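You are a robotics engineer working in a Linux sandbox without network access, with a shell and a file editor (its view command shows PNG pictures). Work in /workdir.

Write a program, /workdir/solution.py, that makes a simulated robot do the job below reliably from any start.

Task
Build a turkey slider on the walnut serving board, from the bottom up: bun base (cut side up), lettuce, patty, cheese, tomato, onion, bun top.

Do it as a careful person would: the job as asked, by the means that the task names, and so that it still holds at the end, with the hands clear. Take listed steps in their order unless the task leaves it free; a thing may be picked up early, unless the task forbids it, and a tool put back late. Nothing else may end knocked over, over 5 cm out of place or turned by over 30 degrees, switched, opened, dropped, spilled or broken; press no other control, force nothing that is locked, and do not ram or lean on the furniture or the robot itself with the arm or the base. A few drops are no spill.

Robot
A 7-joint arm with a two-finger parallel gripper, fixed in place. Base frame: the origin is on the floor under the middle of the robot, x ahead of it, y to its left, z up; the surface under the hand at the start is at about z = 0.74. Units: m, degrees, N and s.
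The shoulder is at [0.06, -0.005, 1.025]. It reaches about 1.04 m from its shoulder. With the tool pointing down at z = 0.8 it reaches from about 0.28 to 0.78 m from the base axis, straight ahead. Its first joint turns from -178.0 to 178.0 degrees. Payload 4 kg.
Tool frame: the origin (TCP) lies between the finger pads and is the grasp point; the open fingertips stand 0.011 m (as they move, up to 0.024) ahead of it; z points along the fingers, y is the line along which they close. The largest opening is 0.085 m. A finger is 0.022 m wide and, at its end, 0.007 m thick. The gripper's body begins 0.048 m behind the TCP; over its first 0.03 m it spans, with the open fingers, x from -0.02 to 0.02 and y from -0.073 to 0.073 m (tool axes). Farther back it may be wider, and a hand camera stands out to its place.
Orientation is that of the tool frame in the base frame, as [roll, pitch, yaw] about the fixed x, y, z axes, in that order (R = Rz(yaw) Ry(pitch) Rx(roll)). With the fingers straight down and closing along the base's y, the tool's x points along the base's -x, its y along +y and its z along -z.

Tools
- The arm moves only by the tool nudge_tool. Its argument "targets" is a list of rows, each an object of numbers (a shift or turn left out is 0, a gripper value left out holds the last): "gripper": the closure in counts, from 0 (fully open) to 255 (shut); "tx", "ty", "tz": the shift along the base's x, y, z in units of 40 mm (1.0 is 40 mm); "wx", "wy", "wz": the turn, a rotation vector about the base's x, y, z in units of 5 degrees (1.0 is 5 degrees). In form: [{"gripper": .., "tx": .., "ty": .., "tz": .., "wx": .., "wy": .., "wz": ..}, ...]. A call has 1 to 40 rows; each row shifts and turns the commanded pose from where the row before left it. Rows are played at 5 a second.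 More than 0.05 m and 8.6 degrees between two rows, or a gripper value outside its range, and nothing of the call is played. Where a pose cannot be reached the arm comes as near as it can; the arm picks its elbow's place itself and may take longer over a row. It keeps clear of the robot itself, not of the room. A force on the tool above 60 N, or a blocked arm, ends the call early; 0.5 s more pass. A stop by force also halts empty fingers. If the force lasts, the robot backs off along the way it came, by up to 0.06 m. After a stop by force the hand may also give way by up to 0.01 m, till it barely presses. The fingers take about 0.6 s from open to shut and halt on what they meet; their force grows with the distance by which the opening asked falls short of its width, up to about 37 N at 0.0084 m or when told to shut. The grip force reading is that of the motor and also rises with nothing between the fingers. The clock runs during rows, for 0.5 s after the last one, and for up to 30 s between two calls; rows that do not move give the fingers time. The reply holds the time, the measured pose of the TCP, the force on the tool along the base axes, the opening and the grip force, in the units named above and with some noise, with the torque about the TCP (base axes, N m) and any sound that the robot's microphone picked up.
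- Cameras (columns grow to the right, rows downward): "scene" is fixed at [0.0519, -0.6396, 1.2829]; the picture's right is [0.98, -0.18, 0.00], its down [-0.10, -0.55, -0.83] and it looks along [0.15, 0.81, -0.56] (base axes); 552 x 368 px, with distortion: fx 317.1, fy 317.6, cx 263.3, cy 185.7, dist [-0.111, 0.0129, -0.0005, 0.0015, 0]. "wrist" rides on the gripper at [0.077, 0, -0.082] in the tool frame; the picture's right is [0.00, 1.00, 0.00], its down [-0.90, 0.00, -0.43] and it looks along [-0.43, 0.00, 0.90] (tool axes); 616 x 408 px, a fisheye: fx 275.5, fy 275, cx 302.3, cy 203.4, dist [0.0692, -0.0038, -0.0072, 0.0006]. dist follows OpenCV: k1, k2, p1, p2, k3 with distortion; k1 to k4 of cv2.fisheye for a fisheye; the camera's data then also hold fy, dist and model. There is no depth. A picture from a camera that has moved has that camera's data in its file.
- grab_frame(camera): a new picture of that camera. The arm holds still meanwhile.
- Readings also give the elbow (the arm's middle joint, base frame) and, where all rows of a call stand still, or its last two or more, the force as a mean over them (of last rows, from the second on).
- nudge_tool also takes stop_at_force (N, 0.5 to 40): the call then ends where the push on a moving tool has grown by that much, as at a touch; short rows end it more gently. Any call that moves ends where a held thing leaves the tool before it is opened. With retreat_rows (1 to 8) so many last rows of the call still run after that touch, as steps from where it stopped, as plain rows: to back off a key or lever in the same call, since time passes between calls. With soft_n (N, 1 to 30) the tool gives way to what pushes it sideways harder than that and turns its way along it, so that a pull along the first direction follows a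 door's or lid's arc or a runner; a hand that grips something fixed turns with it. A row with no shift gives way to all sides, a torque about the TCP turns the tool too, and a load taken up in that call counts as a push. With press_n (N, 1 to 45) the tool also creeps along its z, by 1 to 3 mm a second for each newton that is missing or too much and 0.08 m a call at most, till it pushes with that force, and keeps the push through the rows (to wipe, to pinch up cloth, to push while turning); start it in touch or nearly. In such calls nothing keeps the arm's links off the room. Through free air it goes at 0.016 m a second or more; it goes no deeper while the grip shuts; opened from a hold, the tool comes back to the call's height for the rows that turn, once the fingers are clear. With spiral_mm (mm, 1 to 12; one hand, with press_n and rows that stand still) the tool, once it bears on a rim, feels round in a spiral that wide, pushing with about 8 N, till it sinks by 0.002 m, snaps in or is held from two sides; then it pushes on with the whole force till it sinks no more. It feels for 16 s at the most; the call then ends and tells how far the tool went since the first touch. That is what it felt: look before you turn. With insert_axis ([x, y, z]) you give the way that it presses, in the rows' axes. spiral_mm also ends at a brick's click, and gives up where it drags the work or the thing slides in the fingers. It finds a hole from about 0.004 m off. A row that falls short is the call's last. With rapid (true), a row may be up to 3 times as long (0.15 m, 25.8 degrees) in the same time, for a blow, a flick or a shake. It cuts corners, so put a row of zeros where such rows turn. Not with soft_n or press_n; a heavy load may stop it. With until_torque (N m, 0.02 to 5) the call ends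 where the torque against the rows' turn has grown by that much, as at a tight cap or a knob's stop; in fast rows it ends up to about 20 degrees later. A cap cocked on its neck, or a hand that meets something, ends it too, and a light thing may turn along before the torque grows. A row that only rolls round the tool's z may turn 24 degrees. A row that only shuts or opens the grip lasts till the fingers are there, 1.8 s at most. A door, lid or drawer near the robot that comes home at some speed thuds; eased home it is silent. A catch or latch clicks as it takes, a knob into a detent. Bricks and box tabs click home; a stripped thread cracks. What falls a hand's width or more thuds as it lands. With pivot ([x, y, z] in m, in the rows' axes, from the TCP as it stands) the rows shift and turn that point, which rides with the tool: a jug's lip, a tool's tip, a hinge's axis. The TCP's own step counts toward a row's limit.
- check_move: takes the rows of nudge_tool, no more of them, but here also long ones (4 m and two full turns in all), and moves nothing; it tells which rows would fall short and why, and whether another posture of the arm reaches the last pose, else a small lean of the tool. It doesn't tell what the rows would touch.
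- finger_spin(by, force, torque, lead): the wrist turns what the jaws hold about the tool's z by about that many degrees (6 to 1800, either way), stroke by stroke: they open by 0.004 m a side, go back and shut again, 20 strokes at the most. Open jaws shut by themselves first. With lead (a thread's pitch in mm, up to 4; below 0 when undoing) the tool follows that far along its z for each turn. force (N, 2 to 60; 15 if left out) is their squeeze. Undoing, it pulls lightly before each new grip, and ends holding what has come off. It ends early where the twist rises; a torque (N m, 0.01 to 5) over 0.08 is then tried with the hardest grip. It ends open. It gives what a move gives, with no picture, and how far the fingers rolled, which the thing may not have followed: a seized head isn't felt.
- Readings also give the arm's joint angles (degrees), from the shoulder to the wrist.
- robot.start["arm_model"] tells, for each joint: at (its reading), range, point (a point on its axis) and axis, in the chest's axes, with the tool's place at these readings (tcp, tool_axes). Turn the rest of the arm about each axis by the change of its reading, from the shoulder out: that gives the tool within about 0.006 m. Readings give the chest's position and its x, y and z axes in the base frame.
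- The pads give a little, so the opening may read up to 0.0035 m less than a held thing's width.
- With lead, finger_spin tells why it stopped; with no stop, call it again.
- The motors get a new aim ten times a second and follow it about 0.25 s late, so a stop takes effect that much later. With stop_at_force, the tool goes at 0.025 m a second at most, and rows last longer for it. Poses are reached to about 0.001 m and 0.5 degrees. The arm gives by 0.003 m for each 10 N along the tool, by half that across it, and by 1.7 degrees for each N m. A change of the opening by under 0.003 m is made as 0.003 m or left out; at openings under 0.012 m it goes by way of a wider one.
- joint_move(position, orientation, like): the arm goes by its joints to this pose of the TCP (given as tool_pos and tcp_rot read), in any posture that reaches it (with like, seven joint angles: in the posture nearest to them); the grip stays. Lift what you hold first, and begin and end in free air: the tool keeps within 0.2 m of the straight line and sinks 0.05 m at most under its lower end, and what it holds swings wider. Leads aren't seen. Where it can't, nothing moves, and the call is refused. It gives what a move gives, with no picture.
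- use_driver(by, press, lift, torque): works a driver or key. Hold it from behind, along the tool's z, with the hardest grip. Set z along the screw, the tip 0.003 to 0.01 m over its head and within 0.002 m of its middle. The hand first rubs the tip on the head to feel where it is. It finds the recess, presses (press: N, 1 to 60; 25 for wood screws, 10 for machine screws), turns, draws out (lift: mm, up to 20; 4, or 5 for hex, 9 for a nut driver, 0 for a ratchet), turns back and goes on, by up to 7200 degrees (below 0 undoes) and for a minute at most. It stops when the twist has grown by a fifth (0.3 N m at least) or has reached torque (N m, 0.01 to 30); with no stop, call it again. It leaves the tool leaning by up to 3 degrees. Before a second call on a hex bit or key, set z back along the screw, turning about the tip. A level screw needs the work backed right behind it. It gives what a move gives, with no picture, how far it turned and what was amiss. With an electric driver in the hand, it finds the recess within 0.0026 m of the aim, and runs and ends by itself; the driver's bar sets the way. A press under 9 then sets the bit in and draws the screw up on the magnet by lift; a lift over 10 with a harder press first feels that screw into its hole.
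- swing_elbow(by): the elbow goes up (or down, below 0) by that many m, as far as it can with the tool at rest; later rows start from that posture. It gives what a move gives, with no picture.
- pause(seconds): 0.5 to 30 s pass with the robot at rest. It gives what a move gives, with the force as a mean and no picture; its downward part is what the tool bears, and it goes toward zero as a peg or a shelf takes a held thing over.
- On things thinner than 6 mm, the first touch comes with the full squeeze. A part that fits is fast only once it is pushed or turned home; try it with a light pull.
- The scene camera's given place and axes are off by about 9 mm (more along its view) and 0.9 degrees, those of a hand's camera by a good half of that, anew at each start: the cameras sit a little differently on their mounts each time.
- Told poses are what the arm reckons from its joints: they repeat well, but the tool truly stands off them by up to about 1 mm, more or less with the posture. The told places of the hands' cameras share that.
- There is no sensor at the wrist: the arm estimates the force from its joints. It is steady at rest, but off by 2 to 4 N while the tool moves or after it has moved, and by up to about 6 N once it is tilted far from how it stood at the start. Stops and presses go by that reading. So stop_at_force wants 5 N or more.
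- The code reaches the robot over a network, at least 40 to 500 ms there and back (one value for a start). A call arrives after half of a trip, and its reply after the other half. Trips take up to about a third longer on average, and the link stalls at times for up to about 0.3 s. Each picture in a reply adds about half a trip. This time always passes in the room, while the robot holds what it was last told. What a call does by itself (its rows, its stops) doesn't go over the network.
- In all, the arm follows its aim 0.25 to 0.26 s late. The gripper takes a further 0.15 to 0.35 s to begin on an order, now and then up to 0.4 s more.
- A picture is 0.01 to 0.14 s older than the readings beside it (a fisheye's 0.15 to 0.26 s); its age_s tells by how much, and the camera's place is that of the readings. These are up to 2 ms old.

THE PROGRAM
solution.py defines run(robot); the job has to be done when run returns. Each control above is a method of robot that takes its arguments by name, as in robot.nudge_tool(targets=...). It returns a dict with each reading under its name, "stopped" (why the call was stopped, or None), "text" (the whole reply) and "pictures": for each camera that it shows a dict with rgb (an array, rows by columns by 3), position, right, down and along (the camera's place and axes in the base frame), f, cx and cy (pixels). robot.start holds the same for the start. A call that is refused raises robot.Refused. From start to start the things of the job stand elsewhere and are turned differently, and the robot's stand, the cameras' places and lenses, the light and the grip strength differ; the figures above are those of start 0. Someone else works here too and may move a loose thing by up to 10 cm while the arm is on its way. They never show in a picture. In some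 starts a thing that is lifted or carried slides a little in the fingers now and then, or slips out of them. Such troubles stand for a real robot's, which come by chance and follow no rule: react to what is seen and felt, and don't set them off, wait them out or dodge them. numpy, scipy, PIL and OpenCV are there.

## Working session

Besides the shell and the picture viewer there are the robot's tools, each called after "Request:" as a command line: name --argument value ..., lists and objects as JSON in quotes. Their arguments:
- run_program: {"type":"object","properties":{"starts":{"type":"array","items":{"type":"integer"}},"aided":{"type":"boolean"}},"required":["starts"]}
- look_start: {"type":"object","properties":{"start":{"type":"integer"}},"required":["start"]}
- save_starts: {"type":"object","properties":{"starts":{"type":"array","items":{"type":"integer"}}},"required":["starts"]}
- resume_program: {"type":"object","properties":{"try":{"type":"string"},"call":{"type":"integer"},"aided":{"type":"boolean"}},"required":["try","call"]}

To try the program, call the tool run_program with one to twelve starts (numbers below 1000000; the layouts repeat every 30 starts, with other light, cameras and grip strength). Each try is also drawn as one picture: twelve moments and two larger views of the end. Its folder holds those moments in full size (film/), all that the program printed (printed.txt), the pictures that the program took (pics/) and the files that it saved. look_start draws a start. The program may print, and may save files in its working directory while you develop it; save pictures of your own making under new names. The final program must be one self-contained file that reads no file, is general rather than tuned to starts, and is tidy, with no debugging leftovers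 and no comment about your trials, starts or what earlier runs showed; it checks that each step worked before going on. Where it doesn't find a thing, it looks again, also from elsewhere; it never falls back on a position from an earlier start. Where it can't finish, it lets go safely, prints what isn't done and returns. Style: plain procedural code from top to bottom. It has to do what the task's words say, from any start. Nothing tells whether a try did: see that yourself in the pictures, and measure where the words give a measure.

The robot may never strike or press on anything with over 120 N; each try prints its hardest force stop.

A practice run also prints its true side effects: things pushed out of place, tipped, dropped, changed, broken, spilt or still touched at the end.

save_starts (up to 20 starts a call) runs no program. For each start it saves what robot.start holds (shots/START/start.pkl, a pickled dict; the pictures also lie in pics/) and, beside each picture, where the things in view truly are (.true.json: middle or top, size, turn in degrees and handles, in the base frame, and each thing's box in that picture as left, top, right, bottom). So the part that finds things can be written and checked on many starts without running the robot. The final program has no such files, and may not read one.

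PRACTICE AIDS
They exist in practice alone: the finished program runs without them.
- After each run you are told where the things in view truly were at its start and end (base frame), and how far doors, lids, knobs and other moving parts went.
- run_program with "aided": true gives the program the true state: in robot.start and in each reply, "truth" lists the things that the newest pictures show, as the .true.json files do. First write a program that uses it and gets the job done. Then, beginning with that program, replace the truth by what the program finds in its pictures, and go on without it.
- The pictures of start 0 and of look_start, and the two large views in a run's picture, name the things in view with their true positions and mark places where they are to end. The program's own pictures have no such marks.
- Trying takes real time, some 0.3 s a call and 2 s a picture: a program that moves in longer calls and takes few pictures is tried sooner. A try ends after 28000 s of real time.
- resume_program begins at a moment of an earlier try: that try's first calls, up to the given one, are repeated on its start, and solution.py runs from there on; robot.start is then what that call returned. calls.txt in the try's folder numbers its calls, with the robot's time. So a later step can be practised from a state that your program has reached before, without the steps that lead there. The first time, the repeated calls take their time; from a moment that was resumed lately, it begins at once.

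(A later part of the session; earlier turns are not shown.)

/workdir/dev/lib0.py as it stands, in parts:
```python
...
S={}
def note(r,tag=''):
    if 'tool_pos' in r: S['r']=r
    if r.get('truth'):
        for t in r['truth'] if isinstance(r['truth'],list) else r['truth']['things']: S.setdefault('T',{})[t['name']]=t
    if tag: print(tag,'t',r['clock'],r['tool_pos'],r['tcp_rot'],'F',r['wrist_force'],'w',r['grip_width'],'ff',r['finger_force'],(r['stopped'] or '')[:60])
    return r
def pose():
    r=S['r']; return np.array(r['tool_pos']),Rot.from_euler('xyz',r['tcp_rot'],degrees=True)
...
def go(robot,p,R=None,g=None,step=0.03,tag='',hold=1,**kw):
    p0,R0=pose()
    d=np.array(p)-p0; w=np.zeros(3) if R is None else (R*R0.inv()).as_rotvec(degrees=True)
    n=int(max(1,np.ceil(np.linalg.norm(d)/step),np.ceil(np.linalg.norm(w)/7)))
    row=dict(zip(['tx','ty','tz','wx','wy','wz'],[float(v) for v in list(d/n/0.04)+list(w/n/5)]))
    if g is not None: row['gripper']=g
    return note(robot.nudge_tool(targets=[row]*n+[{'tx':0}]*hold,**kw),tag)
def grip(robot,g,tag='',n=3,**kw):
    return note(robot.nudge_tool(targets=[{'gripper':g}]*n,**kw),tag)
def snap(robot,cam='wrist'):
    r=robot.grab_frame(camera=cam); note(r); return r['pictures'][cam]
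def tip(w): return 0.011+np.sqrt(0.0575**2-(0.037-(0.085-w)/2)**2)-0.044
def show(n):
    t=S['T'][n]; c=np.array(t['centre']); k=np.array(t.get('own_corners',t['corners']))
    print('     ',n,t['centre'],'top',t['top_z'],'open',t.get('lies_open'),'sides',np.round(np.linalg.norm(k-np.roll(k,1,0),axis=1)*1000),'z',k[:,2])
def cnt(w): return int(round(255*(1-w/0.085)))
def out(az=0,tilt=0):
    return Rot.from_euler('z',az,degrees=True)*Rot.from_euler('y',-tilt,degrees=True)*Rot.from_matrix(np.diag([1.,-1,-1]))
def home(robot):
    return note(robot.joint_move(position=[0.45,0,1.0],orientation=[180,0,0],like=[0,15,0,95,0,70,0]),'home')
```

Request:
run_program --starts '[10,9,2,3,6,0]' --aided true

```text
start 10: the program ran to its end; ended at 158 s after 127 calls; force stops 0; side effects: none; picture: runs/010_start10/film.png
truly, at the start (base frame, m): bun base middle [0.387, 0.222, 0.749]; lettuce leaf middle [0.547, 0.376, 0.75], its own corners [[0.532, 0.411, 0.751], [0.514, 0.358, 0.751], [0.562, 0.342, 0.751], [0.581, 0.394, 0.751]], 100% lying open; fried turkey patty middle [0.363, -0.174, 0.747]; cheese slice middle [0.501, -0.248, 0.75], its own corners [[0.472, -0.223, 0.75], [0.476, -0.277, 0.75], [0.53, -0.273, 0.75], [0.526, -0.218, 0.75]], 100% lying open; tomato slice middle [0.658, 0.216, 0.753]; red onion slice middle [0.741, -0.31, 0.744]; bun top middle [0.689, 0.071, 0.752]; walnut serving board middle [0.505, 0.063, 0.748], turned -39.0 degrees; prep board middle [0.584, 0.319, 0.744], turned -99.0 degrees
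truly, at the end (base frame, m): bun base middle [0.387, 0.222, 0.749]; lettuce leaf middle [0.547, 0.374, 0.75], its own corners [[0.531, 0.409, 0.751], [0.514, 0.356, 0.751], [0.562, 0.34, 0.751], [0.58, 0.393, 0.751]], 100% lying open; fried turkey patty middle [0.363, -0.174, 0.747]; cheese slice middle [0.501, -0.248, 0.75], its own corners [[0.472, -0.223, 0.75], [0.476, -0.277, 0.75], [0.53, -0.273, 0.75], [0.526, -0.218, 0.75]], 100% lying open; tomato slice middle [0.658, 0.216, 0.753]; red onion slice middle [0.741, -0.31, 0.744]; bun top middle [0.689, 0.071, 0.752]; walnut serving board middle [0.505, 0.063, 0.748], turned -39.0 degrees; prep board middle [0.584, 0.319, 0.744], turned -99.0 degrees
lettuce leaf pos0.5 []

start 9: the program ran to its end; ended at 154 s after 127 calls; force stops 0; side effects: none; picture: runs/010_start9/film.png
truly, at the start (base frame, m): bun base middle [0.335, 0.183, 0.749]; lettuce leaf middle [0.553, 0.358, 0.75], its own corners [[0.52, 0.377, 0.751], [0.538, 0.324, 0.751], [0.586, 0.34, 0.751], [0.569, 0.393, 0.751]], 100% lying open; fried turkey patty middle [0.616, -0.315, 0.747]; cheese slice middle [0.471, -0.242, 0.75], its own corners [[0.438, -0.223, 0.75], [0.453, -0.275, 0.75], [0.505, -0.26, 0.75], [0.49, -0.208, 0.75]], 100% lying open; tomato slice middle [0.621, 0.271, 0.753]; red onion slice middle [0.591, -0.092, 0.753]; bun top middle [0.754, -0.179, 0.752]; walnut serving board middle [0.522, 0.069, 0.748], turned 156.0 degrees; prep board middle [0.617, 0.336, 0.744], turned -61.0 degrees
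truly, at the end (base frame, m): bun base middle [0.335, 0.183, 0.749]; lettuce leaf middle [0.548, 0.353, 0.75], its own corners [[0.513, 0.37, 0.751], [0.533, 0.318, 0.751], [0.58, 0.335, 0.751], [0.562, 0.388, 0.751]], 100% lying open; fried turkey patty middle [0.616, -0.315, 0.747]; cheese slice middle [0.471, -0.242, 0.75], its own corners [[0.438, -0.223, 0.75], [0.453, -0.275, 0.75], [0.505, -0.26, 0.75], [0.49, -0.208, 0.75]], 100% lying open; tomato slice middle [0.621, 0.271, 0.754]; red onion slice middle [0.591, -0.092, 0.753]; bun top middle [0.754, -0.179, 0.752]; walnut serving board middle [0.522, 0.069, 0.748], turned 156.0 degrees; prep board middle [0.617, 0.336, 0.744], turned -61.0 degrees
lettuce leaf pos1.5 []

start 2: the program ran to its end; ended at 139 s after 127 calls; force stops 1, the hardest at 60 N; side effects: none; picture: runs/010_start2/film.png
truly, at the start (base frame, m): bun base middle [0.499, 0.308, 0.758]; lettuce leaf middle [0.566, 0.396, 0.75], its own corners [[0.56, 0.434, 0.751], [0.53, 0.387, 0.751], [0.572, 0.36, 0.751], [0.603, 0.406, 0.751]], 100% lying open; fried turkey patty middle [0.52, 0.126, 0.747]; cheese slice middle [0.534, -0.26, 0.75], its own corners [[0.496, -0.252, 0.75], [0.526, -0.297, 0.75], [0.571, -0.268, 0.75], [0.542, -0.222, 0.75]], 100% lying open; tomato slice middle [0.689, 0.348, 0.753]; red onion slice middle [0.642, -0.2, 0.753]; bun top middle [0.463, -0.13, 0.761]; walnut serving board middle [0.661, 0.069, 0.748], turned 100.0 degrees; prep board middle [0.587, 0.333, 0.744], turned -113.0 degrees; prep board middle [0.558, -0.194, 0.744], turned -65.0 degrees; recipe card middle [0.862, -0.001, 0.873], turned -85.0 degrees
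truly, at the end (base frame, m): bun base middle [0.499, 0.308, 0.758]; lettuce leaf middle [0.569, 0.398, 0.75], its own corners [[0.562, 0.436, 0.751], [0.533, 0.389, 0.751], [0.575, 0.362, 0.751], [0.606, 0.408, 0.751]], 100% lying open; fried turkey patty middle [0.52, 0.126, 0.747]; tomato slice middle [0.689, 0.348, 0.753]; bun top middle [0.463, -0.13, 0.761]; walnut serving board middle [0.661, 0.069, 0.748], turned 100.0 degrees; prep board middle [0.587, 0.333, 0.744], turned -113.0 degrees
lettuce leaf press3 ['60 N ']

start 3: the program ran to its end; ended at 143 s after 127 calls; force stops 0; side effects: none; picture: runs/010_start3/film.png
truly, at the start (base frame, m): bun base middle [0.47, -0.122, 0.758]; lettuce leaf middle [0.522, 0.325, 0.75], its own corners [[0.505, 0.359, 0.751], [0.491, 0.305, 0.751], [0.539, 0.292, 0.751], [0.555, 0.345, 0.751]], 100% lying open; fried turkey patty middle [0.628, -0.312, 0.754]; cheese slice middle [0.497, -0.26, 0.75], its own corners [[0.463, -0.242, 0.75], [0.479, -0.293, 0.75], [0.531, -0.278, 0.75], [0.514, -0.225, 0.75]], 100% lying open; tomato slice middle [0.606, -0.023, 0.745]; red onion slice middle [0.698, 0.067, 0.744]; bun top middle [0.597, -0.111, 0.761]; walnut serving board middle [0.418, 0.041, 0.748], turned 22.0 degrees; prep board middle [0.537, -0.202, 0.744], turned -80.0 degrees
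truly, at the end (base frame, m): bun base middle [0.47, -0.122, 0.758]; lettuce leaf middle [0.528, 0.33, 0.75], its own corners [[0.511, 0.365, 0.751], [0.497, 0.311, 0.751], [0.545, 0.298, 0.751], [0.561, 0.351, 0.751]], 100% lying open; cheese slice middle [0.497, -0.26, 0.75], its own corners [[0.463, -0.242, 0.75], [0.479, -0.293, 0.75], [0.531, -0.278, 0.75], [0.514, -0.225, 0.75]], 100% lying open; tomato slice middle [0.606, -0.023, 0.745]; bun top middle [0.597, -0.111, 0.761]; walnut serving board middle [0.418, 0.041, 0.748], turned 22.0 degrees; prep board middle [0.563, 0.271, 0.744], turned -95.0 degrees
lettuce leaf press8 []

start 6: the program ran to its end; ended at 170 s after 127 calls; force stops 2, the hardest at 112 N; side effects: none; picture: runs/010_start6/film.png
truly, at the start (base frame, m): bun base middle [0.45, 0.222, 0.755]; lettuce leaf middle [0.51, 0.325, 0.75], its own corners [[0.487, 0.356, 0.751], [0.482, 0.3, 0.751], [0.531, 0.295, 0.751], [0.538, 0.35, 0.751]], 100% lying open; fried turkey patty middle [0.565, -0.362, 0.756]; cheese slice middle [0.484, -0.308, 0.75], its own corners [[0.456, -0.282, 0.75], [0.459, -0.336, 0.75], [0.513, -0.334, 0.75], [0.511, -0.279, 0.75]], 100% lying open; tomato slice middle [0.61, 0.198, 0.753]; red onion slice middle [0.709, -0.011, 0.744]; bun top middle [0.585, -0.243, 0.761]; walnut serving board middle [0.518, -0.022, 0.748], turned -118.0 degrees; prep board middle [0.539, -0.263, 0.744], turned -96.0 degrees
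truly, at the end (base frame, m): bun base middle [0.45, 0.222, 0.755]; lettuce leaf middle [0.51, 0.325, 0.75], its own corners [[0.487, 0.356, 0.751], [0.482, 0.3, 0.751], [0.531, 0.295, 0.751], [0.538, 0.35, 0.751]], 100% lying open; fried turkey patty middle [0.564, -0.362, 0.756]; cheese slice middle [0.485, -0.309, 0.75], its own corners [[0.457, -0.283, 0.75], [0.459, -0.336, 0.75], [0.513, -0.335, 0.75], [0.512, -0.28, 0.75]], 100% lying open; tomato slice middle [0.61, 0.198, 0.753]; red onion slice middle [0.709, -0.011, 0.744]; bun top middle [0.585, -0.243, 0.761]; walnut serving board middle [0.518, -0.022, 0.748], turned -118.0 degrees; prep board middle [0.539, -0.263, 0.744], turned -96.0 degrees
cheese slice press5 ['112 N']

start 0: the program ran to its end; ended at 146 s after 127 calls; force stops 1, the hardest at 60 N; side effects: none; picture: runs/010_start0/film.png
truly, at the start (base frame, m): bun base middle [0.744, 0.311, 0.755]; lettuce leaf middle [0.585, 0.346, 0.75], its own corners [[0.564, 0.378, 0.751], [0.556, 0.323, 0.751], [0.605, 0.315, 0.751], [0.616, 0.369, 0.751]], 100% lying open; fried turkey patty middle [0.672, -0.065, 0.752]; cheese slice middle [0.503, -0.232, 0.75], its own corners [[0.476, -0.206, 0.75], [0.477, -0.26, 0.75], [0.531, -0.259, 0.75], [0.53, -0.204, 0.75]], 100% lying open; tomato slice middle [0.375, 0.223, 0.745]; red onion slice middle [0.671, 0.024, 0.744]; bun top middle [0.666, -0.274, 0.757]; walnut serving board middle [0.479, 0.06, 0.748], turned -12.0 degrees; prep board middle [0.559, -0.189, 0.744], turned -97.0 degrees
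truly, at the end (base frame, m): bun base middle [0.744, 0.311, 0.755]; lettuce leaf middle [0.59, 0.349, 0.75], its own corners [[0.569, 0.381, 0.751], [0.56, 0.327, 0.751], [0.609, 0.317, 0.751], [0.62, 0.372, 0.751]], 100% lying open; fried turkey patty middle [0.672, -0.065, 0.752]; cheese slice middle [0.503, -0.232, 0.75], its own corners [[0.476, -0.206, 0.75], [0.477, -0.26, 0.75], [0.531, -0.259, 0.75], [0.53, -0.204, 0.75]], 100% lying open; tomato slice middle [0.375, 0.223, 0.745]; red onion slice middle [0.671, 0.024, 0.744]; bun top middle [0.666, -0.274, 0.757]; walnut serving board middle [0.479, 0.06, 0.748], turned -12.0 degrees; prep board middle [0.63, 0.296, 0.744], turned -90.0 degrees; recipe card middle [0.896, 0.08, 0.873], turned -95.0 degrees
lettuce leaf press5 ['60 N ']
```

```bash
cd /workdir; for d in $(ls -d runs/* | tail -6); do echo $d; cat $d/printed.txt; sed -n 3,9p $d/log.txt | cut -c1-130; done
```

```text
runs/010_start0
lettuce leaf press5 ['60 N ']
touch t 16.3 [0.5856, 0.3457, 0.7744] [-179.9, 0.0, -8.3] F [0.7, -0.8, 1.9] w 0.0292 ff 0.1 stopped in row 11: the force on the t
pre t 18.8 [0.5858, 0.3447, 0.7766] [179.7, -0.1, -8.3] F [-1.1, 0.8, 2.9] w 0.0292 ff 0.1 
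press5 t 20.6 [0.5858, 0.3449, 0.7742] [179.8, -0.1, -8.3] F [-1.2, -0.1, 5.4] w 0.0292 ff 0.3 
pre t 23.1 [0.5825, 0.3425, 0.776] [-179.9, 0.1, -8.3] F [0.3, 0.2, 1.9] w 0.0292 ff 0.0 
press5 t 24.9 [0.5831, 0.3428, 0.7741] [-179.9, 0.0, -8.3] F [0.3, 0.5, 4.7] w 0.0292 ff 0.0 
pre t 27.3 [0.5876, 0.3485, 0.7763] [-179.8, 0.0, -8.3] F [-0.6, 0.2, -0.3] w 0.0292 ff 0.1 
press5 t 29.1 [0.5879, 0.3488, 0.7741] [-179.8, -0.1, -8.3] F [-1.7, -0.4, 5.6] w 0.0297 ff 0.5 
runs/010_start10
lettuce leaf pos0.5 []
touch t 15.7 [0.5477, 0.3755, 0.7746] [-179.9, -0.1, -18.8] F [-1.3, 1.3, 2.0] w 0.0284 ff 0.3 stopped in row 10: the force on the
pre t 18.2 [0.5476, 0.3744, 0.7764] [-179.9, -0.1, -18.8] F [-0.7, 1.7, 1.9] w 0.0284 ff 0.0 
pos0.5 t 20.3 [0.5477, 0.3749, 0.7742] [-179.9, -0.1, -18.8] F [-0.7, 1.4, 2.1] w 0.0284 ff 0.1 
pre t 22.9 [0.5443, 0.3732, 0.777] [179.7, 0.1, -18.9] F [0.5, 0.6, 0.4] w 0.0284 ff 0.2 
pos0.5 t 24.9 [0.5448, 0.3733, 0.7748] [-179.7, -0.1, -18.9] F [0.7, 0.6, 1.0] w 0.0284 ff 0.0 
pre t 27.7 [0.5492, 0.3793, 0.7768] [-180.0, 0.0, -18.9] F [-0.3, -0.3, -0.8] w 0.0284 ff 0.0 
pos0.5 t 29.8 [0.5488, 0.3777, 0.7737] [-180.0, 0.0, -18.9] F [-0.4, -0.4, 0.0] w 0.0284 ff 0.0 
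runs/010_start2
lettuce leaf press3 ['60 N ']
touch t 16.1 [0.5667, 0.3962, 0.7745] [-179.8, 0.1, -32.3] F [0.7, -0.2, 1.3] w 0.0288 ff 0.0 stopped in row 12: the force on the 
pre t 18.4 [0.5667, 0.3946, 0.7759] [-180.0, 0.1, -32.4] F [-0.2, 0.4, -0.3] w 0.0288 ff 0.1 
press3 t 20.1 [0.5669, 0.3949, 0.7741] [-179.9, 0.0, -32.4] F [-1.3, -0.5, 3.9] w 0.0288 ff 0.1 
pre t 22.4 [0.5632, 0.3928, 0.7772] [-179.8, -0.5, -32.4] F [0.3, -1.5, -0.8] w 0.0288 ff 0.1 
press3 t 24.1 [0.5633, 0.3928, 0.7741] [-179.9, -0.4, -32.4] F [-0.6, -2.0, 3.8] w 0.0288 ff 1.1 
pre t 26.4 [0.5676, 0.3991, 0.7765] [180.0, 0.1, -33.0] F [0.4, -0.6, 0.3] w 0.0288 ff 0.1 
press3 t 28.1 [0.5678, 0.3985, 0.7742] [-179.9, 0.0, -33.0] F [-1.2, -0.6, 3.8] w 0.0288 ff 0.3 
runs/010_start3
lettuce leaf press8 []
touch t 15.9 [0.5225, 0.3256, 0.7743] [179.9, -0.2, -14.8] F [-1.2, -2.1, -1.3] w 0.0288 ff 0.1 stopped in row 10: the force on th
pre t 18.3 [0.5223, 0.3234, 0.776] [179.9, -0.2, -14.8] F [-1.0, -1.6, -0.8] w 0.0288 ff 0.0 
press8 t 20.1 [0.5238, 0.324, 0.774] [180.0, -0.3, -14.8] F [-2.1, -2.0, 8.2] w 0.0288 ff 0.4 
pre t 22.5 [0.5202, 0.3219, 0.7772] [179.9, -0.2, -14.3] F [-0.5, -3.9, 0.5] w 0.0288 ff 0.0 
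press8 t 24.3 [0.5206, 0.3227, 0.7739] [-180.0, -0.3, -14.3] F [-1.9, -1.8, 8.6] w 0.0288 ff 0.2 
pre t 26.7 [0.5246, 0.3274, 0.7766] [179.9, -0.2, -14.8] F [-0.4, -2.4, -0.4] w 0.0288 ff 0.0 
press8 t 28.5 [0.5248, 0.3277, 0.7742] [-180.0, -0.3, -14.8] F [-0.4, -2.2, 7.4] w 0.0288 ff 0.3 
runs/010_start6
cheese slice press5 ['112 N']
touch t 15.6 [0.485, -0.3085, 0.7752] [179.7, 0.0, 3.4] F [0.0, -1.0, 1.1] w 0.0293 ff 0.1 stopped in row 9: the force on the tool
pre t 18.7 [0.4836, -0.309, 0.7774] [-179.9, 0.1, 3.4] F [-0.8, -1.5, 0.9] w 0.0293 ff 0.1 
press5 t 20.7 [0.4841, -0.309, 0.7742] [-180.0, 0.0, 3.4] F [-1.8, 0.2, 4.9] w 0.0293 ff 0.1 
pre t 23.7 [0.4818, -0.3114, 0.7771] [-179.9, 0.0, 3.4] F [-0.1, -1.5, 1.4] w 0.0293 ff 0.2 
press5 t 25.7 [0.4821, -0.3117, 0.7743] [180.0, 0.0, 3.4] F [0.3, -0.3, 5.0] w 0.0293 ff 0.0 
pre t 28.7 [0.4863, -0.3054, 0.7768] [-180.0, -0.1, 3.4] F [0.7, -0.7, 1.5] w 0.0293 ff 0.1 
press5 t 30.7 [0.4866, -0.3054, 0.7743] [179.9, -0.1, 3.4] F [-1.6, -0.3, 4.6] w 0.0293 ff 0.3 
runs/010_start9
lettuce leaf pos1.5 []
touch t 16.0 [0.5536, 0.3588, 0.7738] [-179.8, 0.1, 19.0] F [1.8, 0.8, 0.0] w 0.0288 ff 0.1 stopped in row 13: the force on the to
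pre t 18.5 [0.5538, 0.3574, 0.7755] [179.7, 0.0, 19.0] F [2.2, -0.5, -0.6] w 0.0288 ff 0.1 
pos1.5 t 20.7 [0.554, 0.357, 0.7736] [-179.8, 0.1, 18.5] F [0.7, 0.2, 2.5] w 0.0288 ff 0.0 
pre t 23.2 [0.5501, 0.3545, 0.775] [179.7, 0.0, 19.0] F [1.5, -0.7, -0.5] w 0.0288 ff 0.1 
pos1.5 t 25.2 [0.5497, 0.3547, 0.7737] [-179.9, -0.2, 18.7] F [2.0, -1.3, 1.0] w 0.0288 ff 0.2 
pre t 27.5 [0.5552, 0.3599, 0.7749] [-179.9, -0.2, 18.7] F [1.9, 0.3, -0.8] w 0.0288 ff 0.1 
pos1.5 t 29.5 [0.5549, 0.3611, 0.7735] [180.0, 0.2, 18.7] F [1.0, 1.2, 1.8] w 0.0288 ff 0.1 
```

```bash
cd /workdir; for d in runs/010_start{0,2,6}; do echo $d; grep -n -B1 -A1 -E "limit" $d/log.txt | cut -c1-200; done; grep -E "^pos" runs/010_start9/log.txt | awk '{print $6,$14}' | tr '\n' ' '; echo;  grep -E "^press" runs/010_start6/log.txt | awk '{print $6,$13}' | tr '\n' ' '
```

```text
runs/010_start0
48-pre t 113.2 [0.5845, 0.3476, 0.7768] [-180.0, 0.2, -7.9] F [-0.6, 0.5, 1.2] w 0.0292 ff 0.0 
49:press5 t 114.9 [0.5854, 0.3482, 0.7751] [-180.0, 0.2, -7.9] F [-1.3, 0.8, -0.1] w 0.0292 ff 0.1 stopped in row 6: the force on the tool passed its limit at 
50:stopped in row 6: the force on the tool passed its limit at 60 N (the readings are from after the stop); the commanded pose is now the measured one
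51-pre t 117.3 [0.5837, 0.3461, 0.7763] [180.0, 0.3, -8.3] F [0.1, 0.6, 0.4] w 0.0292 ff 0.0 
runs/010_start2
20-pre t 50.3 [0.568, 0.3969, 0.777] [179.9, -0.2, -32.4] F [-0.2, 2.1, 0.2] w 0.0288 ff 0.0 
21:press3 t 51.9 [0.5684, 0.3968, 0.7747] [179.8, 0.0, -32.5] F [0.7, 1.1, -1.1] w 0.0288 ff 0.0 stopped in row 6: the force on the tool passed its limit at 
22:stopped in row 6: the force on the tool passed its limit at 60 N (the readings are from after the stop); the commanded pose is now the measured one
23-pre t 54.1 [0.5646, 0.3948, 0.7766] [179.8, 0.0, -32.5] F [1.0, 1.3, 0.5] w 0.0288 ff 0.0 
runs/010_start6
2-home t 7.5 [0.4498, 0.0003, 1.0005] [179.9, -0.1, -0.2] F [-0.7, -1.7, 0.7] w 0.0851 ff 0.0 
3:touch t 15.6 [0.485, -0.3085, 0.7752] [179.7, 0.0, 3.4] F [0.0, -1.0, 1.1] w 0.0293 ff 0.1 stopped in row 9: the force on the tool passed its limit at 
4-pre t 18.7 [0.4836, -0.309, 0.7774] [-179.9, 0.1, 3.4] F [-0.8, -1.5, 0.9] w 0.0293 ff 0.1 
--
52-pre t 140.2 [0.4811, -0.3057, 0.7774] [179.6, 0.3, 3.1] F [-0.7, -1.2, 1.6] w 0.0293 ff 0.1 
53:press5 t 142.6 [0.4817, -0.306, 0.7746] [179.7, 0.2, 3.1] F [-1.3, -2.4, 0.8] w 0.0293 ff 0.1 stopped in row 6: the force on the tool passed its limit at 
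54:stopped in row 6: the force on the tool passed its limit at 112 N (the readings are from after the stop); the commanded pose is now the measured one
55-pre t 145.6 [0.4855, -0.3095, 0.7783] [179.9, -0.2, 3.1] F [0.6, -1.1, 1.0] w 0.0293 ff 0.0 
0.7736] w 0.7737] w 0.7735] w 0.7734] w 0.7736] w 0.7737] w 0.7738] w 0.7738] w 0.7737] w 0.7736] w 0.7738] w 0.7737] w 0.7735] w 0.7737] w 0.7737] w 0.7738] w 0.7737] w 0.7737] w 0.7736] w 0.7736] w 0.7737] w 0.7737] w 0.7737] w 0.7737] w 0.7737] w 0.7733] w 0.7737] w 0.7737] w 0.7738] w 0.7736] w 
0.7742] 4.9] 0.7743] 5.0] 0.7743] 4.6] 0.7741] 4.5] 0.7741] 5.3] 0.7742] 4.8] 0.7742] 4.6] 0.7743] 4.5] 0.7741] 5.2] 0.7743] 4.8] 0.7744] 6.5] 0.7744] 5.8] 0.7744] 4.8] 0.7744] 4.6] 0.7742] 6.3] 0.7741] 4.4] 0.7744] 5.3] 0.774] 5.9] 0.7742] 6.0] 0.7743] 5.3] 0.7741] 4.8] 0.7742] 4.5] 0.7742] 4.9] 0.7742] 5.2] 0.7746] 0.8] 0.7742] 5.1] 0.7744] 5.3] 0.7741] 5.5] 0.7742] 6.1] 0.7742] 5.4] 
```

```bash
cd /workdir; cat dev/lib0.py > solution.py; cat >> solution.py <<'E'
def run(robot):
    f=open('log.txt','w'); 
    global print
    print=lambda *a: (f.write(' '.join(map(str,a))+'\n'),f.flush())
    note(robot.start,'start')
    key=round(robot.start['tool_pos'][1],2)
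    spread={0.32:0,0.19:1,0.07:0,-0.09:1}[key]
    home(robot); snap(robot); snap(robot,'scene')
    B=np.array(S['T']['walnut serving board']['centre']); top=0.756
    def azi(c): return np.degrees(np.arctan2(c[1],c[0]-0.06))
    for name,D,H,sq in (('bun base',0.0592,0.017,0.007),('lettuce leaf',0,0.0015,0),('fried turkey patty',0.055,0.015,0.004),('cheese slice',0,0.002,0),('tomato slice',0.0514,0.009,0.0035),('red onion slice',0.0473,0.008,0.0035),('bun top',0.0596,0.028,0.007)):
        print('ITEM',name)
        t=S['T'][name]; c=np.array(t['centre']); hi=max(0.85,top+0.06)
        rr=np.hypot(c[0]-0.06,c[1]); tilt=np.degrees(np.arcsin(max(0,rr-0.70)/0.31))
        if D:
            R=out(azi(c),tilt); R2=out(azi(B),tilt); z=t['top_z']-H
            a=R.as_matrix()[:,2]; lift=0.002+0.011*np.sin(np.radians(tilt))
            p=np.array([c[0],c[1],z+lift])-a*tip(D-sq)
            go(robot,[p[0],p[1],hi],R,g=cnt(D+0.018)); snap(robot)
            go(robot,p+[0,0,0.012],R,step=0.015); go(robot,p,R,step=0.004,tag='down')
            grip(robot,cnt(D-sq),'grip')
            go(robot,[p[0],p[1],hi],R,step=0.015,tag='lift'); snap(robot); show(name)
            q=np.array([B[0],B[1],top+lift+0.001])-R2.as_matrix()[:,2]*tip(D-sq)
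            go(robot,[q[0],q[1],hi],R2,step=0.02,tag='over'); snap(robot); show(name)
            go(robot,q+[0,0,0.015],R2,step=0.01); go(robot,q,R2,step=0.003,tag='set'); snap(robot); show(name)
            grip(robot,cnt(D+0.016),'open')
            go(robot,[q[0],q[1],hi+0.03],R2,step=0.015); snap(robot); snap(robot,'scene'); show(name)
        else:
            k=np.array(t['own_corners']); e=k[1]-k[0]
            az=(np.degrees(np.arctan2(e[1],e[0]))-azi(c)+45)%90-45+azi(c); R=out(az); R2=out(azi(B)); w=0.029
            q=c[:2]+0.05*np.array([np.cos(np.radians(az)),np.sin(np.radians(az))])
            go(robot,[*q,hi],R,g=cnt(w)); go(robot,[*q,0.778],R,step=0.015)
            r=go(robot,[*q,0.765],R,step=0.0007,tag='touch',stop_at_force=5); z=r['tool_pos'][2]
            go(robot,[*q,z+0.012],R); go(robot,[*c[:2],z+0.012],R); go(robot,[*c[:2],z+0.005],R,tag='pre'); 
            w1=0.004 if 'lett' in name else 0.007
            d=(z+H-0.002-pose()[0][2])/0.04
            note(robot.nudge_tool(targets=[{'tz':d/4}]*4+[{'gripper':cnt(w1)}]+[{'tz':0.05}]*2+[{'tz':0.25}]*5),'pinch')
            go(robot,[*c[:2],hi],R,tag='lift'); snap(robot); show(name)
            go(robot,[*B[:2],hi],R2,step=0.02,tag='over'); snap(robot); show(name)
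            q=np.array([B[0],B[1],top+H+0.0243+(0.002 if not spread else -0.001)])
            go(robot,q+[0,0,0.01],R2,step=0.005); go(robot,q,R2,step=0.003,tag='set'); snap(robot); show(name)
            grip(robot,cnt(0.034),'open')
            go(robot,[q[0],q[1],hi+0.03],R2,step=0.015); snap(robot); snap(robot,'scene'); show(name)
        top+=H
    go(robot,[B[0],B[1],0.95],out(azi(B)))
    go(robot,[B[0]-0.1,B[1],0.86],out(90,0)); snap(robot)
    for n in S['T']:
        if 'corners' in S['T'][n]: show(n)
E
```

```text
(no output)
```

Request:
run_program --starts '[10,7,12,25]' --aided true

```text
start 10: the program ran to its end; ended at 185 s after 122 calls; force stops 0; side effects: none; picture: runs/011_start10/film.png
truly, at the start (base frame, m): bun base middle [0.387, 0.222, 0.749]; lettuce leaf middle [0.547, 0.376, 0.75], its own corners [[0.532, 0.411, 0.751], [0.514, 0.358, 0.751], [0.562, 0.342, 0.751], [0.581, 0.394, 0.751]], 100% lying open; fried turkey patty middle [0.363, -0.174, 0.747]; cheese slice middle [0.501, -0.248, 0.75], its own corners [[0.472, -0.223, 0.75], [0.476, -0.277, 0.75], [0.53, -0.273, 0.75], [0.526, -0.218, 0.75]], 100% lying open; tomato slice middle [0.658, 0.216, 0.753]; red onion slice middle [0.741, -0.31, 0.744]; bun top middle [0.689, 0.071, 0.752]; walnut serving board middle [0.505, 0.063, 0.748], turned -39.0 degrees; prep board middle [0.584, 0.319, 0.744], turned -99.0 degrees
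truly, at the end (base frame, m): bun base middle [0.504, 0.063, 0.765]; lettuce leaf middle [0.504, 0.063, 0.775], its own corners [[0.525, 0.094, 0.779], [0.473, 0.08, 0.779], [0.483, 0.033, 0.776], [0.536, 0.046, 0.78]], 100% lying open; fried turkey patty middle [0.504, 0.062, 0.781]; cheese slice middle [0.481, -0.25, 0.751], its own corners [[0.452, -0.227, 0.75], [0.458, -0.279, 0.75], [0.511, -0.274, 0.75], [0.505, -0.22, 0.75]], 100% lying open; tomato slice middle [0.505, 0.064, 0.793]; bun top middle [0.505, 0.063, 0.817]; walnut serving board middle [0.505, 0.063, 0.748], turned -39.0 degrees; prep board middle [0.553, -0.201, 0.744], turned -93.0 degrees; prep board middle [0.584, 0.319, 0.744], turned -99.0 degrees

start 7: the program crashed; ended at 36 s after 22 calls; force stops 0; side effects: none; picture: runs/011_start7/film.png
truly, at the start (base frame, m): bun base middle [0.37, 0.325, 0.749]; lettuce leaf middle [0.591, 0.471, 0.75], its own corners [[0.575, 0.506, 0.751], [0.558, 0.453, 0.751], [0.606, 0.437, 0.751], [0.624, 0.49, 0.751]], 100% lying open; fried turkey patty middle [0.718, 0.167, 0.747]; cheese slice middle [0.535, -0.168, 0.75], its own corners [[0.507, -0.143, 0.75], [0.509, -0.196, 0.75], [0.563, -0.195, 0.75], [0.561, -0.14, 0.75]], 100% lying open; tomato slice middle [0.652, 0.298, 0.753]; red onion slice middle [0.655, -0.122, 0.753]; bun top middle [0.507, -0.023, 0.761]; walnut serving board middle [0.47, 0.133, 0.748], turned 56.0 degrees; prep board middle [0.628, 0.415, 0.744], turned -99.0 degrees; prep board middle [0.59, -0.124, 0.744], turned -96.0 degrees; recipe card middle [0.896, 0.17, 0.873], turned -86.0 degrees
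truly, at the end (base frame, m): bun base middle [0.471, 0.133, 0.765]; lettuce leaf middle [0.591, 0.471, 0.75], its own corners [[0.575, 0.506, 0.751], [0.558, 0.453, 0.751], [0.606, 0.437, 0.751], [0.624, 0.49, 0.751]], 100% lying open; fried turkey patty middle [0.718, 0.167, 0.747]; tomato slice middle [0.652, 0.298, 0.753]; red onion slice middle [0.655, -0.122, 0.753]; bun top middle [0.507, -0.023, 0.761]; walnut serving board middle [0.47, 0.133, 0.748], turned 56.0 degrees; prep board middle [0.628, 0.415, 0.744], turned -99.0 degrees; recipe card middle [0.896, 0.17, 0.873], turned -86.0 degrees
Traceback (most recent call last):
  File "solution.py", line 66, in run
    r=go(robot,[*q,0.765],R,step=0.0007,tag='touch',stop_at_force=5); z=r['tool_pos'][2]
  File "solution.py", line 20, in go
    return note(robot.nudge_tool(targets=[row]*n+[{'tx':0}]*hold,**kw),tag)
                ~~~~~~~~~~~~~~~~^^^^^^^^^^^^^^^^^^^^^^^^^^^^^^^^^^^^^^
Refused: the rows must be a list of 1 to 40 entries

start 12: the program ran to its end; ended at 196 s after 122 calls; force stops 0; side effects: none; picture: runs/011_start12/film.png
truly, at the start (base frame, m): bun base middle [0.65, 0.119, 0.758]; lettuce leaf middle [0.597, 0.26, 0.75], its own corners [[0.585, 0.297, 0.751], [0.563, 0.246, 0.751], [0.608, 0.225, 0.751], [0.632, 0.275, 0.751]], 100% lying open; fried turkey patty middle [0.423, -0.196, 0.752]; cheese slice middle [0.52, -0.343, 0.75], its own corners [[0.486, -0.326, 0.75], [0.503, -0.377, 0.75], [0.554, -0.361, 0.75], [0.538, -0.309, 0.75]], 100% lying open; tomato slice middle [0.568, 0.189, 0.753]; red onion slice middle [0.591, -0.215, 0.753]; bun top middle [0.871, -0.323, 0.752]; walnut serving board middle [0.678, -0.056, 0.748], turned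 -7.0 degrees; prep board middle [0.628, 0.201, 0.744], turned -104.0 degrees
truly, at the end (base frame, m): bun base middle [0.676, -0.071, 0.765]; lettuce leaf middle [0.676, -0.046, 0.767], its own corners [[0.706, -0.035, 0.757], [0.651, -0.03, 0.757], [0.647, -0.061, 0.774], [0.702, -0.068, 0.774]], 79% lying open; fried turkey patty middle [0.415, -0.199, 0.747]; cheese slice middle [0.68, -0.036, 0.779], its own corners [[0.644, -0.04, 0.781], [0.688, -0.07, 0.783], [0.714, -0.036, 0.766], [0.672, -0.002, 0.766]], 92% lying open; tomato slice middle [0.678, -0.014, 0.761]; bun top middle [0.672, -0.056, 0.796]; walnut serving board middle [0.678, -0.056, 0.748], turned -7.0 degrees; prep board middle [0.561, -0.286, 0.744], turned -80.0 degrees; prep board middle [0.628, 0.201, 0.744], turned -104.0 degrees; recipe card middle [0.915, 0.01, 0.873], turned -87.0 degrees

start 25: the program ran to its end; ended at 190 s after 122 calls; force stops 0; side effects: none; picture: runs/011_start25/film.png
truly, at the start (base frame, m): bun base middle [0.47, 0.023, 0.749]; lettuce leaf middle [0.535, 0.364, 0.75], its own corners [[0.512, 0.395, 0.751], [0.507, 0.339, 0.751], [0.556, 0.333, 0.751], [0.564, 0.389, 0.751]], 100% lying open; fried turkey patty middle [0.511, -0.146, 0.756]; cheese slice middle [0.526, -0.274, 0.75], its own corners [[0.494, -0.254, 0.75], [0.506, -0.306, 0.75], [0.559, -0.294, 0.75], [0.547, -0.241, 0.75]], 100% lying open; tomato slice middle [0.666, 0.422, 0.753]; red onion slice middle [0.603, -0.125, 0.753]; bun top middle [0.741, -0.184, 0.752]; walnut serving board middle [0.676, 0.058, 0.748], turned -77.0 degrees; prep board middle [0.572, -0.22, 0.744], turned -85.0 degrees
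truly, at the end (base frame, m): bun base middle [0.676, 0.058, 0.765]; lettuce leaf middle [0.675, 0.058, 0.774], its own corners [[0.647, 0.085, 0.775], [0.653, 0.03, 0.778], [0.702, 0.033, 0.774], [0.699, 0.088, 0.777]], 100% lying open; fried turkey patty middle [0.677, 0.058, 0.781]; cheese slice middle [0.623, -0.065, 0.743], its own corners [[0.59, -0.051, 0.741], [0.607, -0.098, 0.741], [0.657, -0.08, 0.741], [0.64, -0.032, 0.741]], 100% lying open; tomato slice middle [0.676, 0.06, 0.793]; bun top middle [0.675, 0.058, 0.817]; walnut serving board middle [0.676, 0.058, 0.748], turned -77.0 degrees; prep board middle [0.583, 0.316, 0.744], turned -87.0 degrees; prep board middle [0.572, -0.22, 0.744], turned -85.0 degrees; recipe card middle [0.881, 0.113, 0.873], turned -91.0 degrees
```

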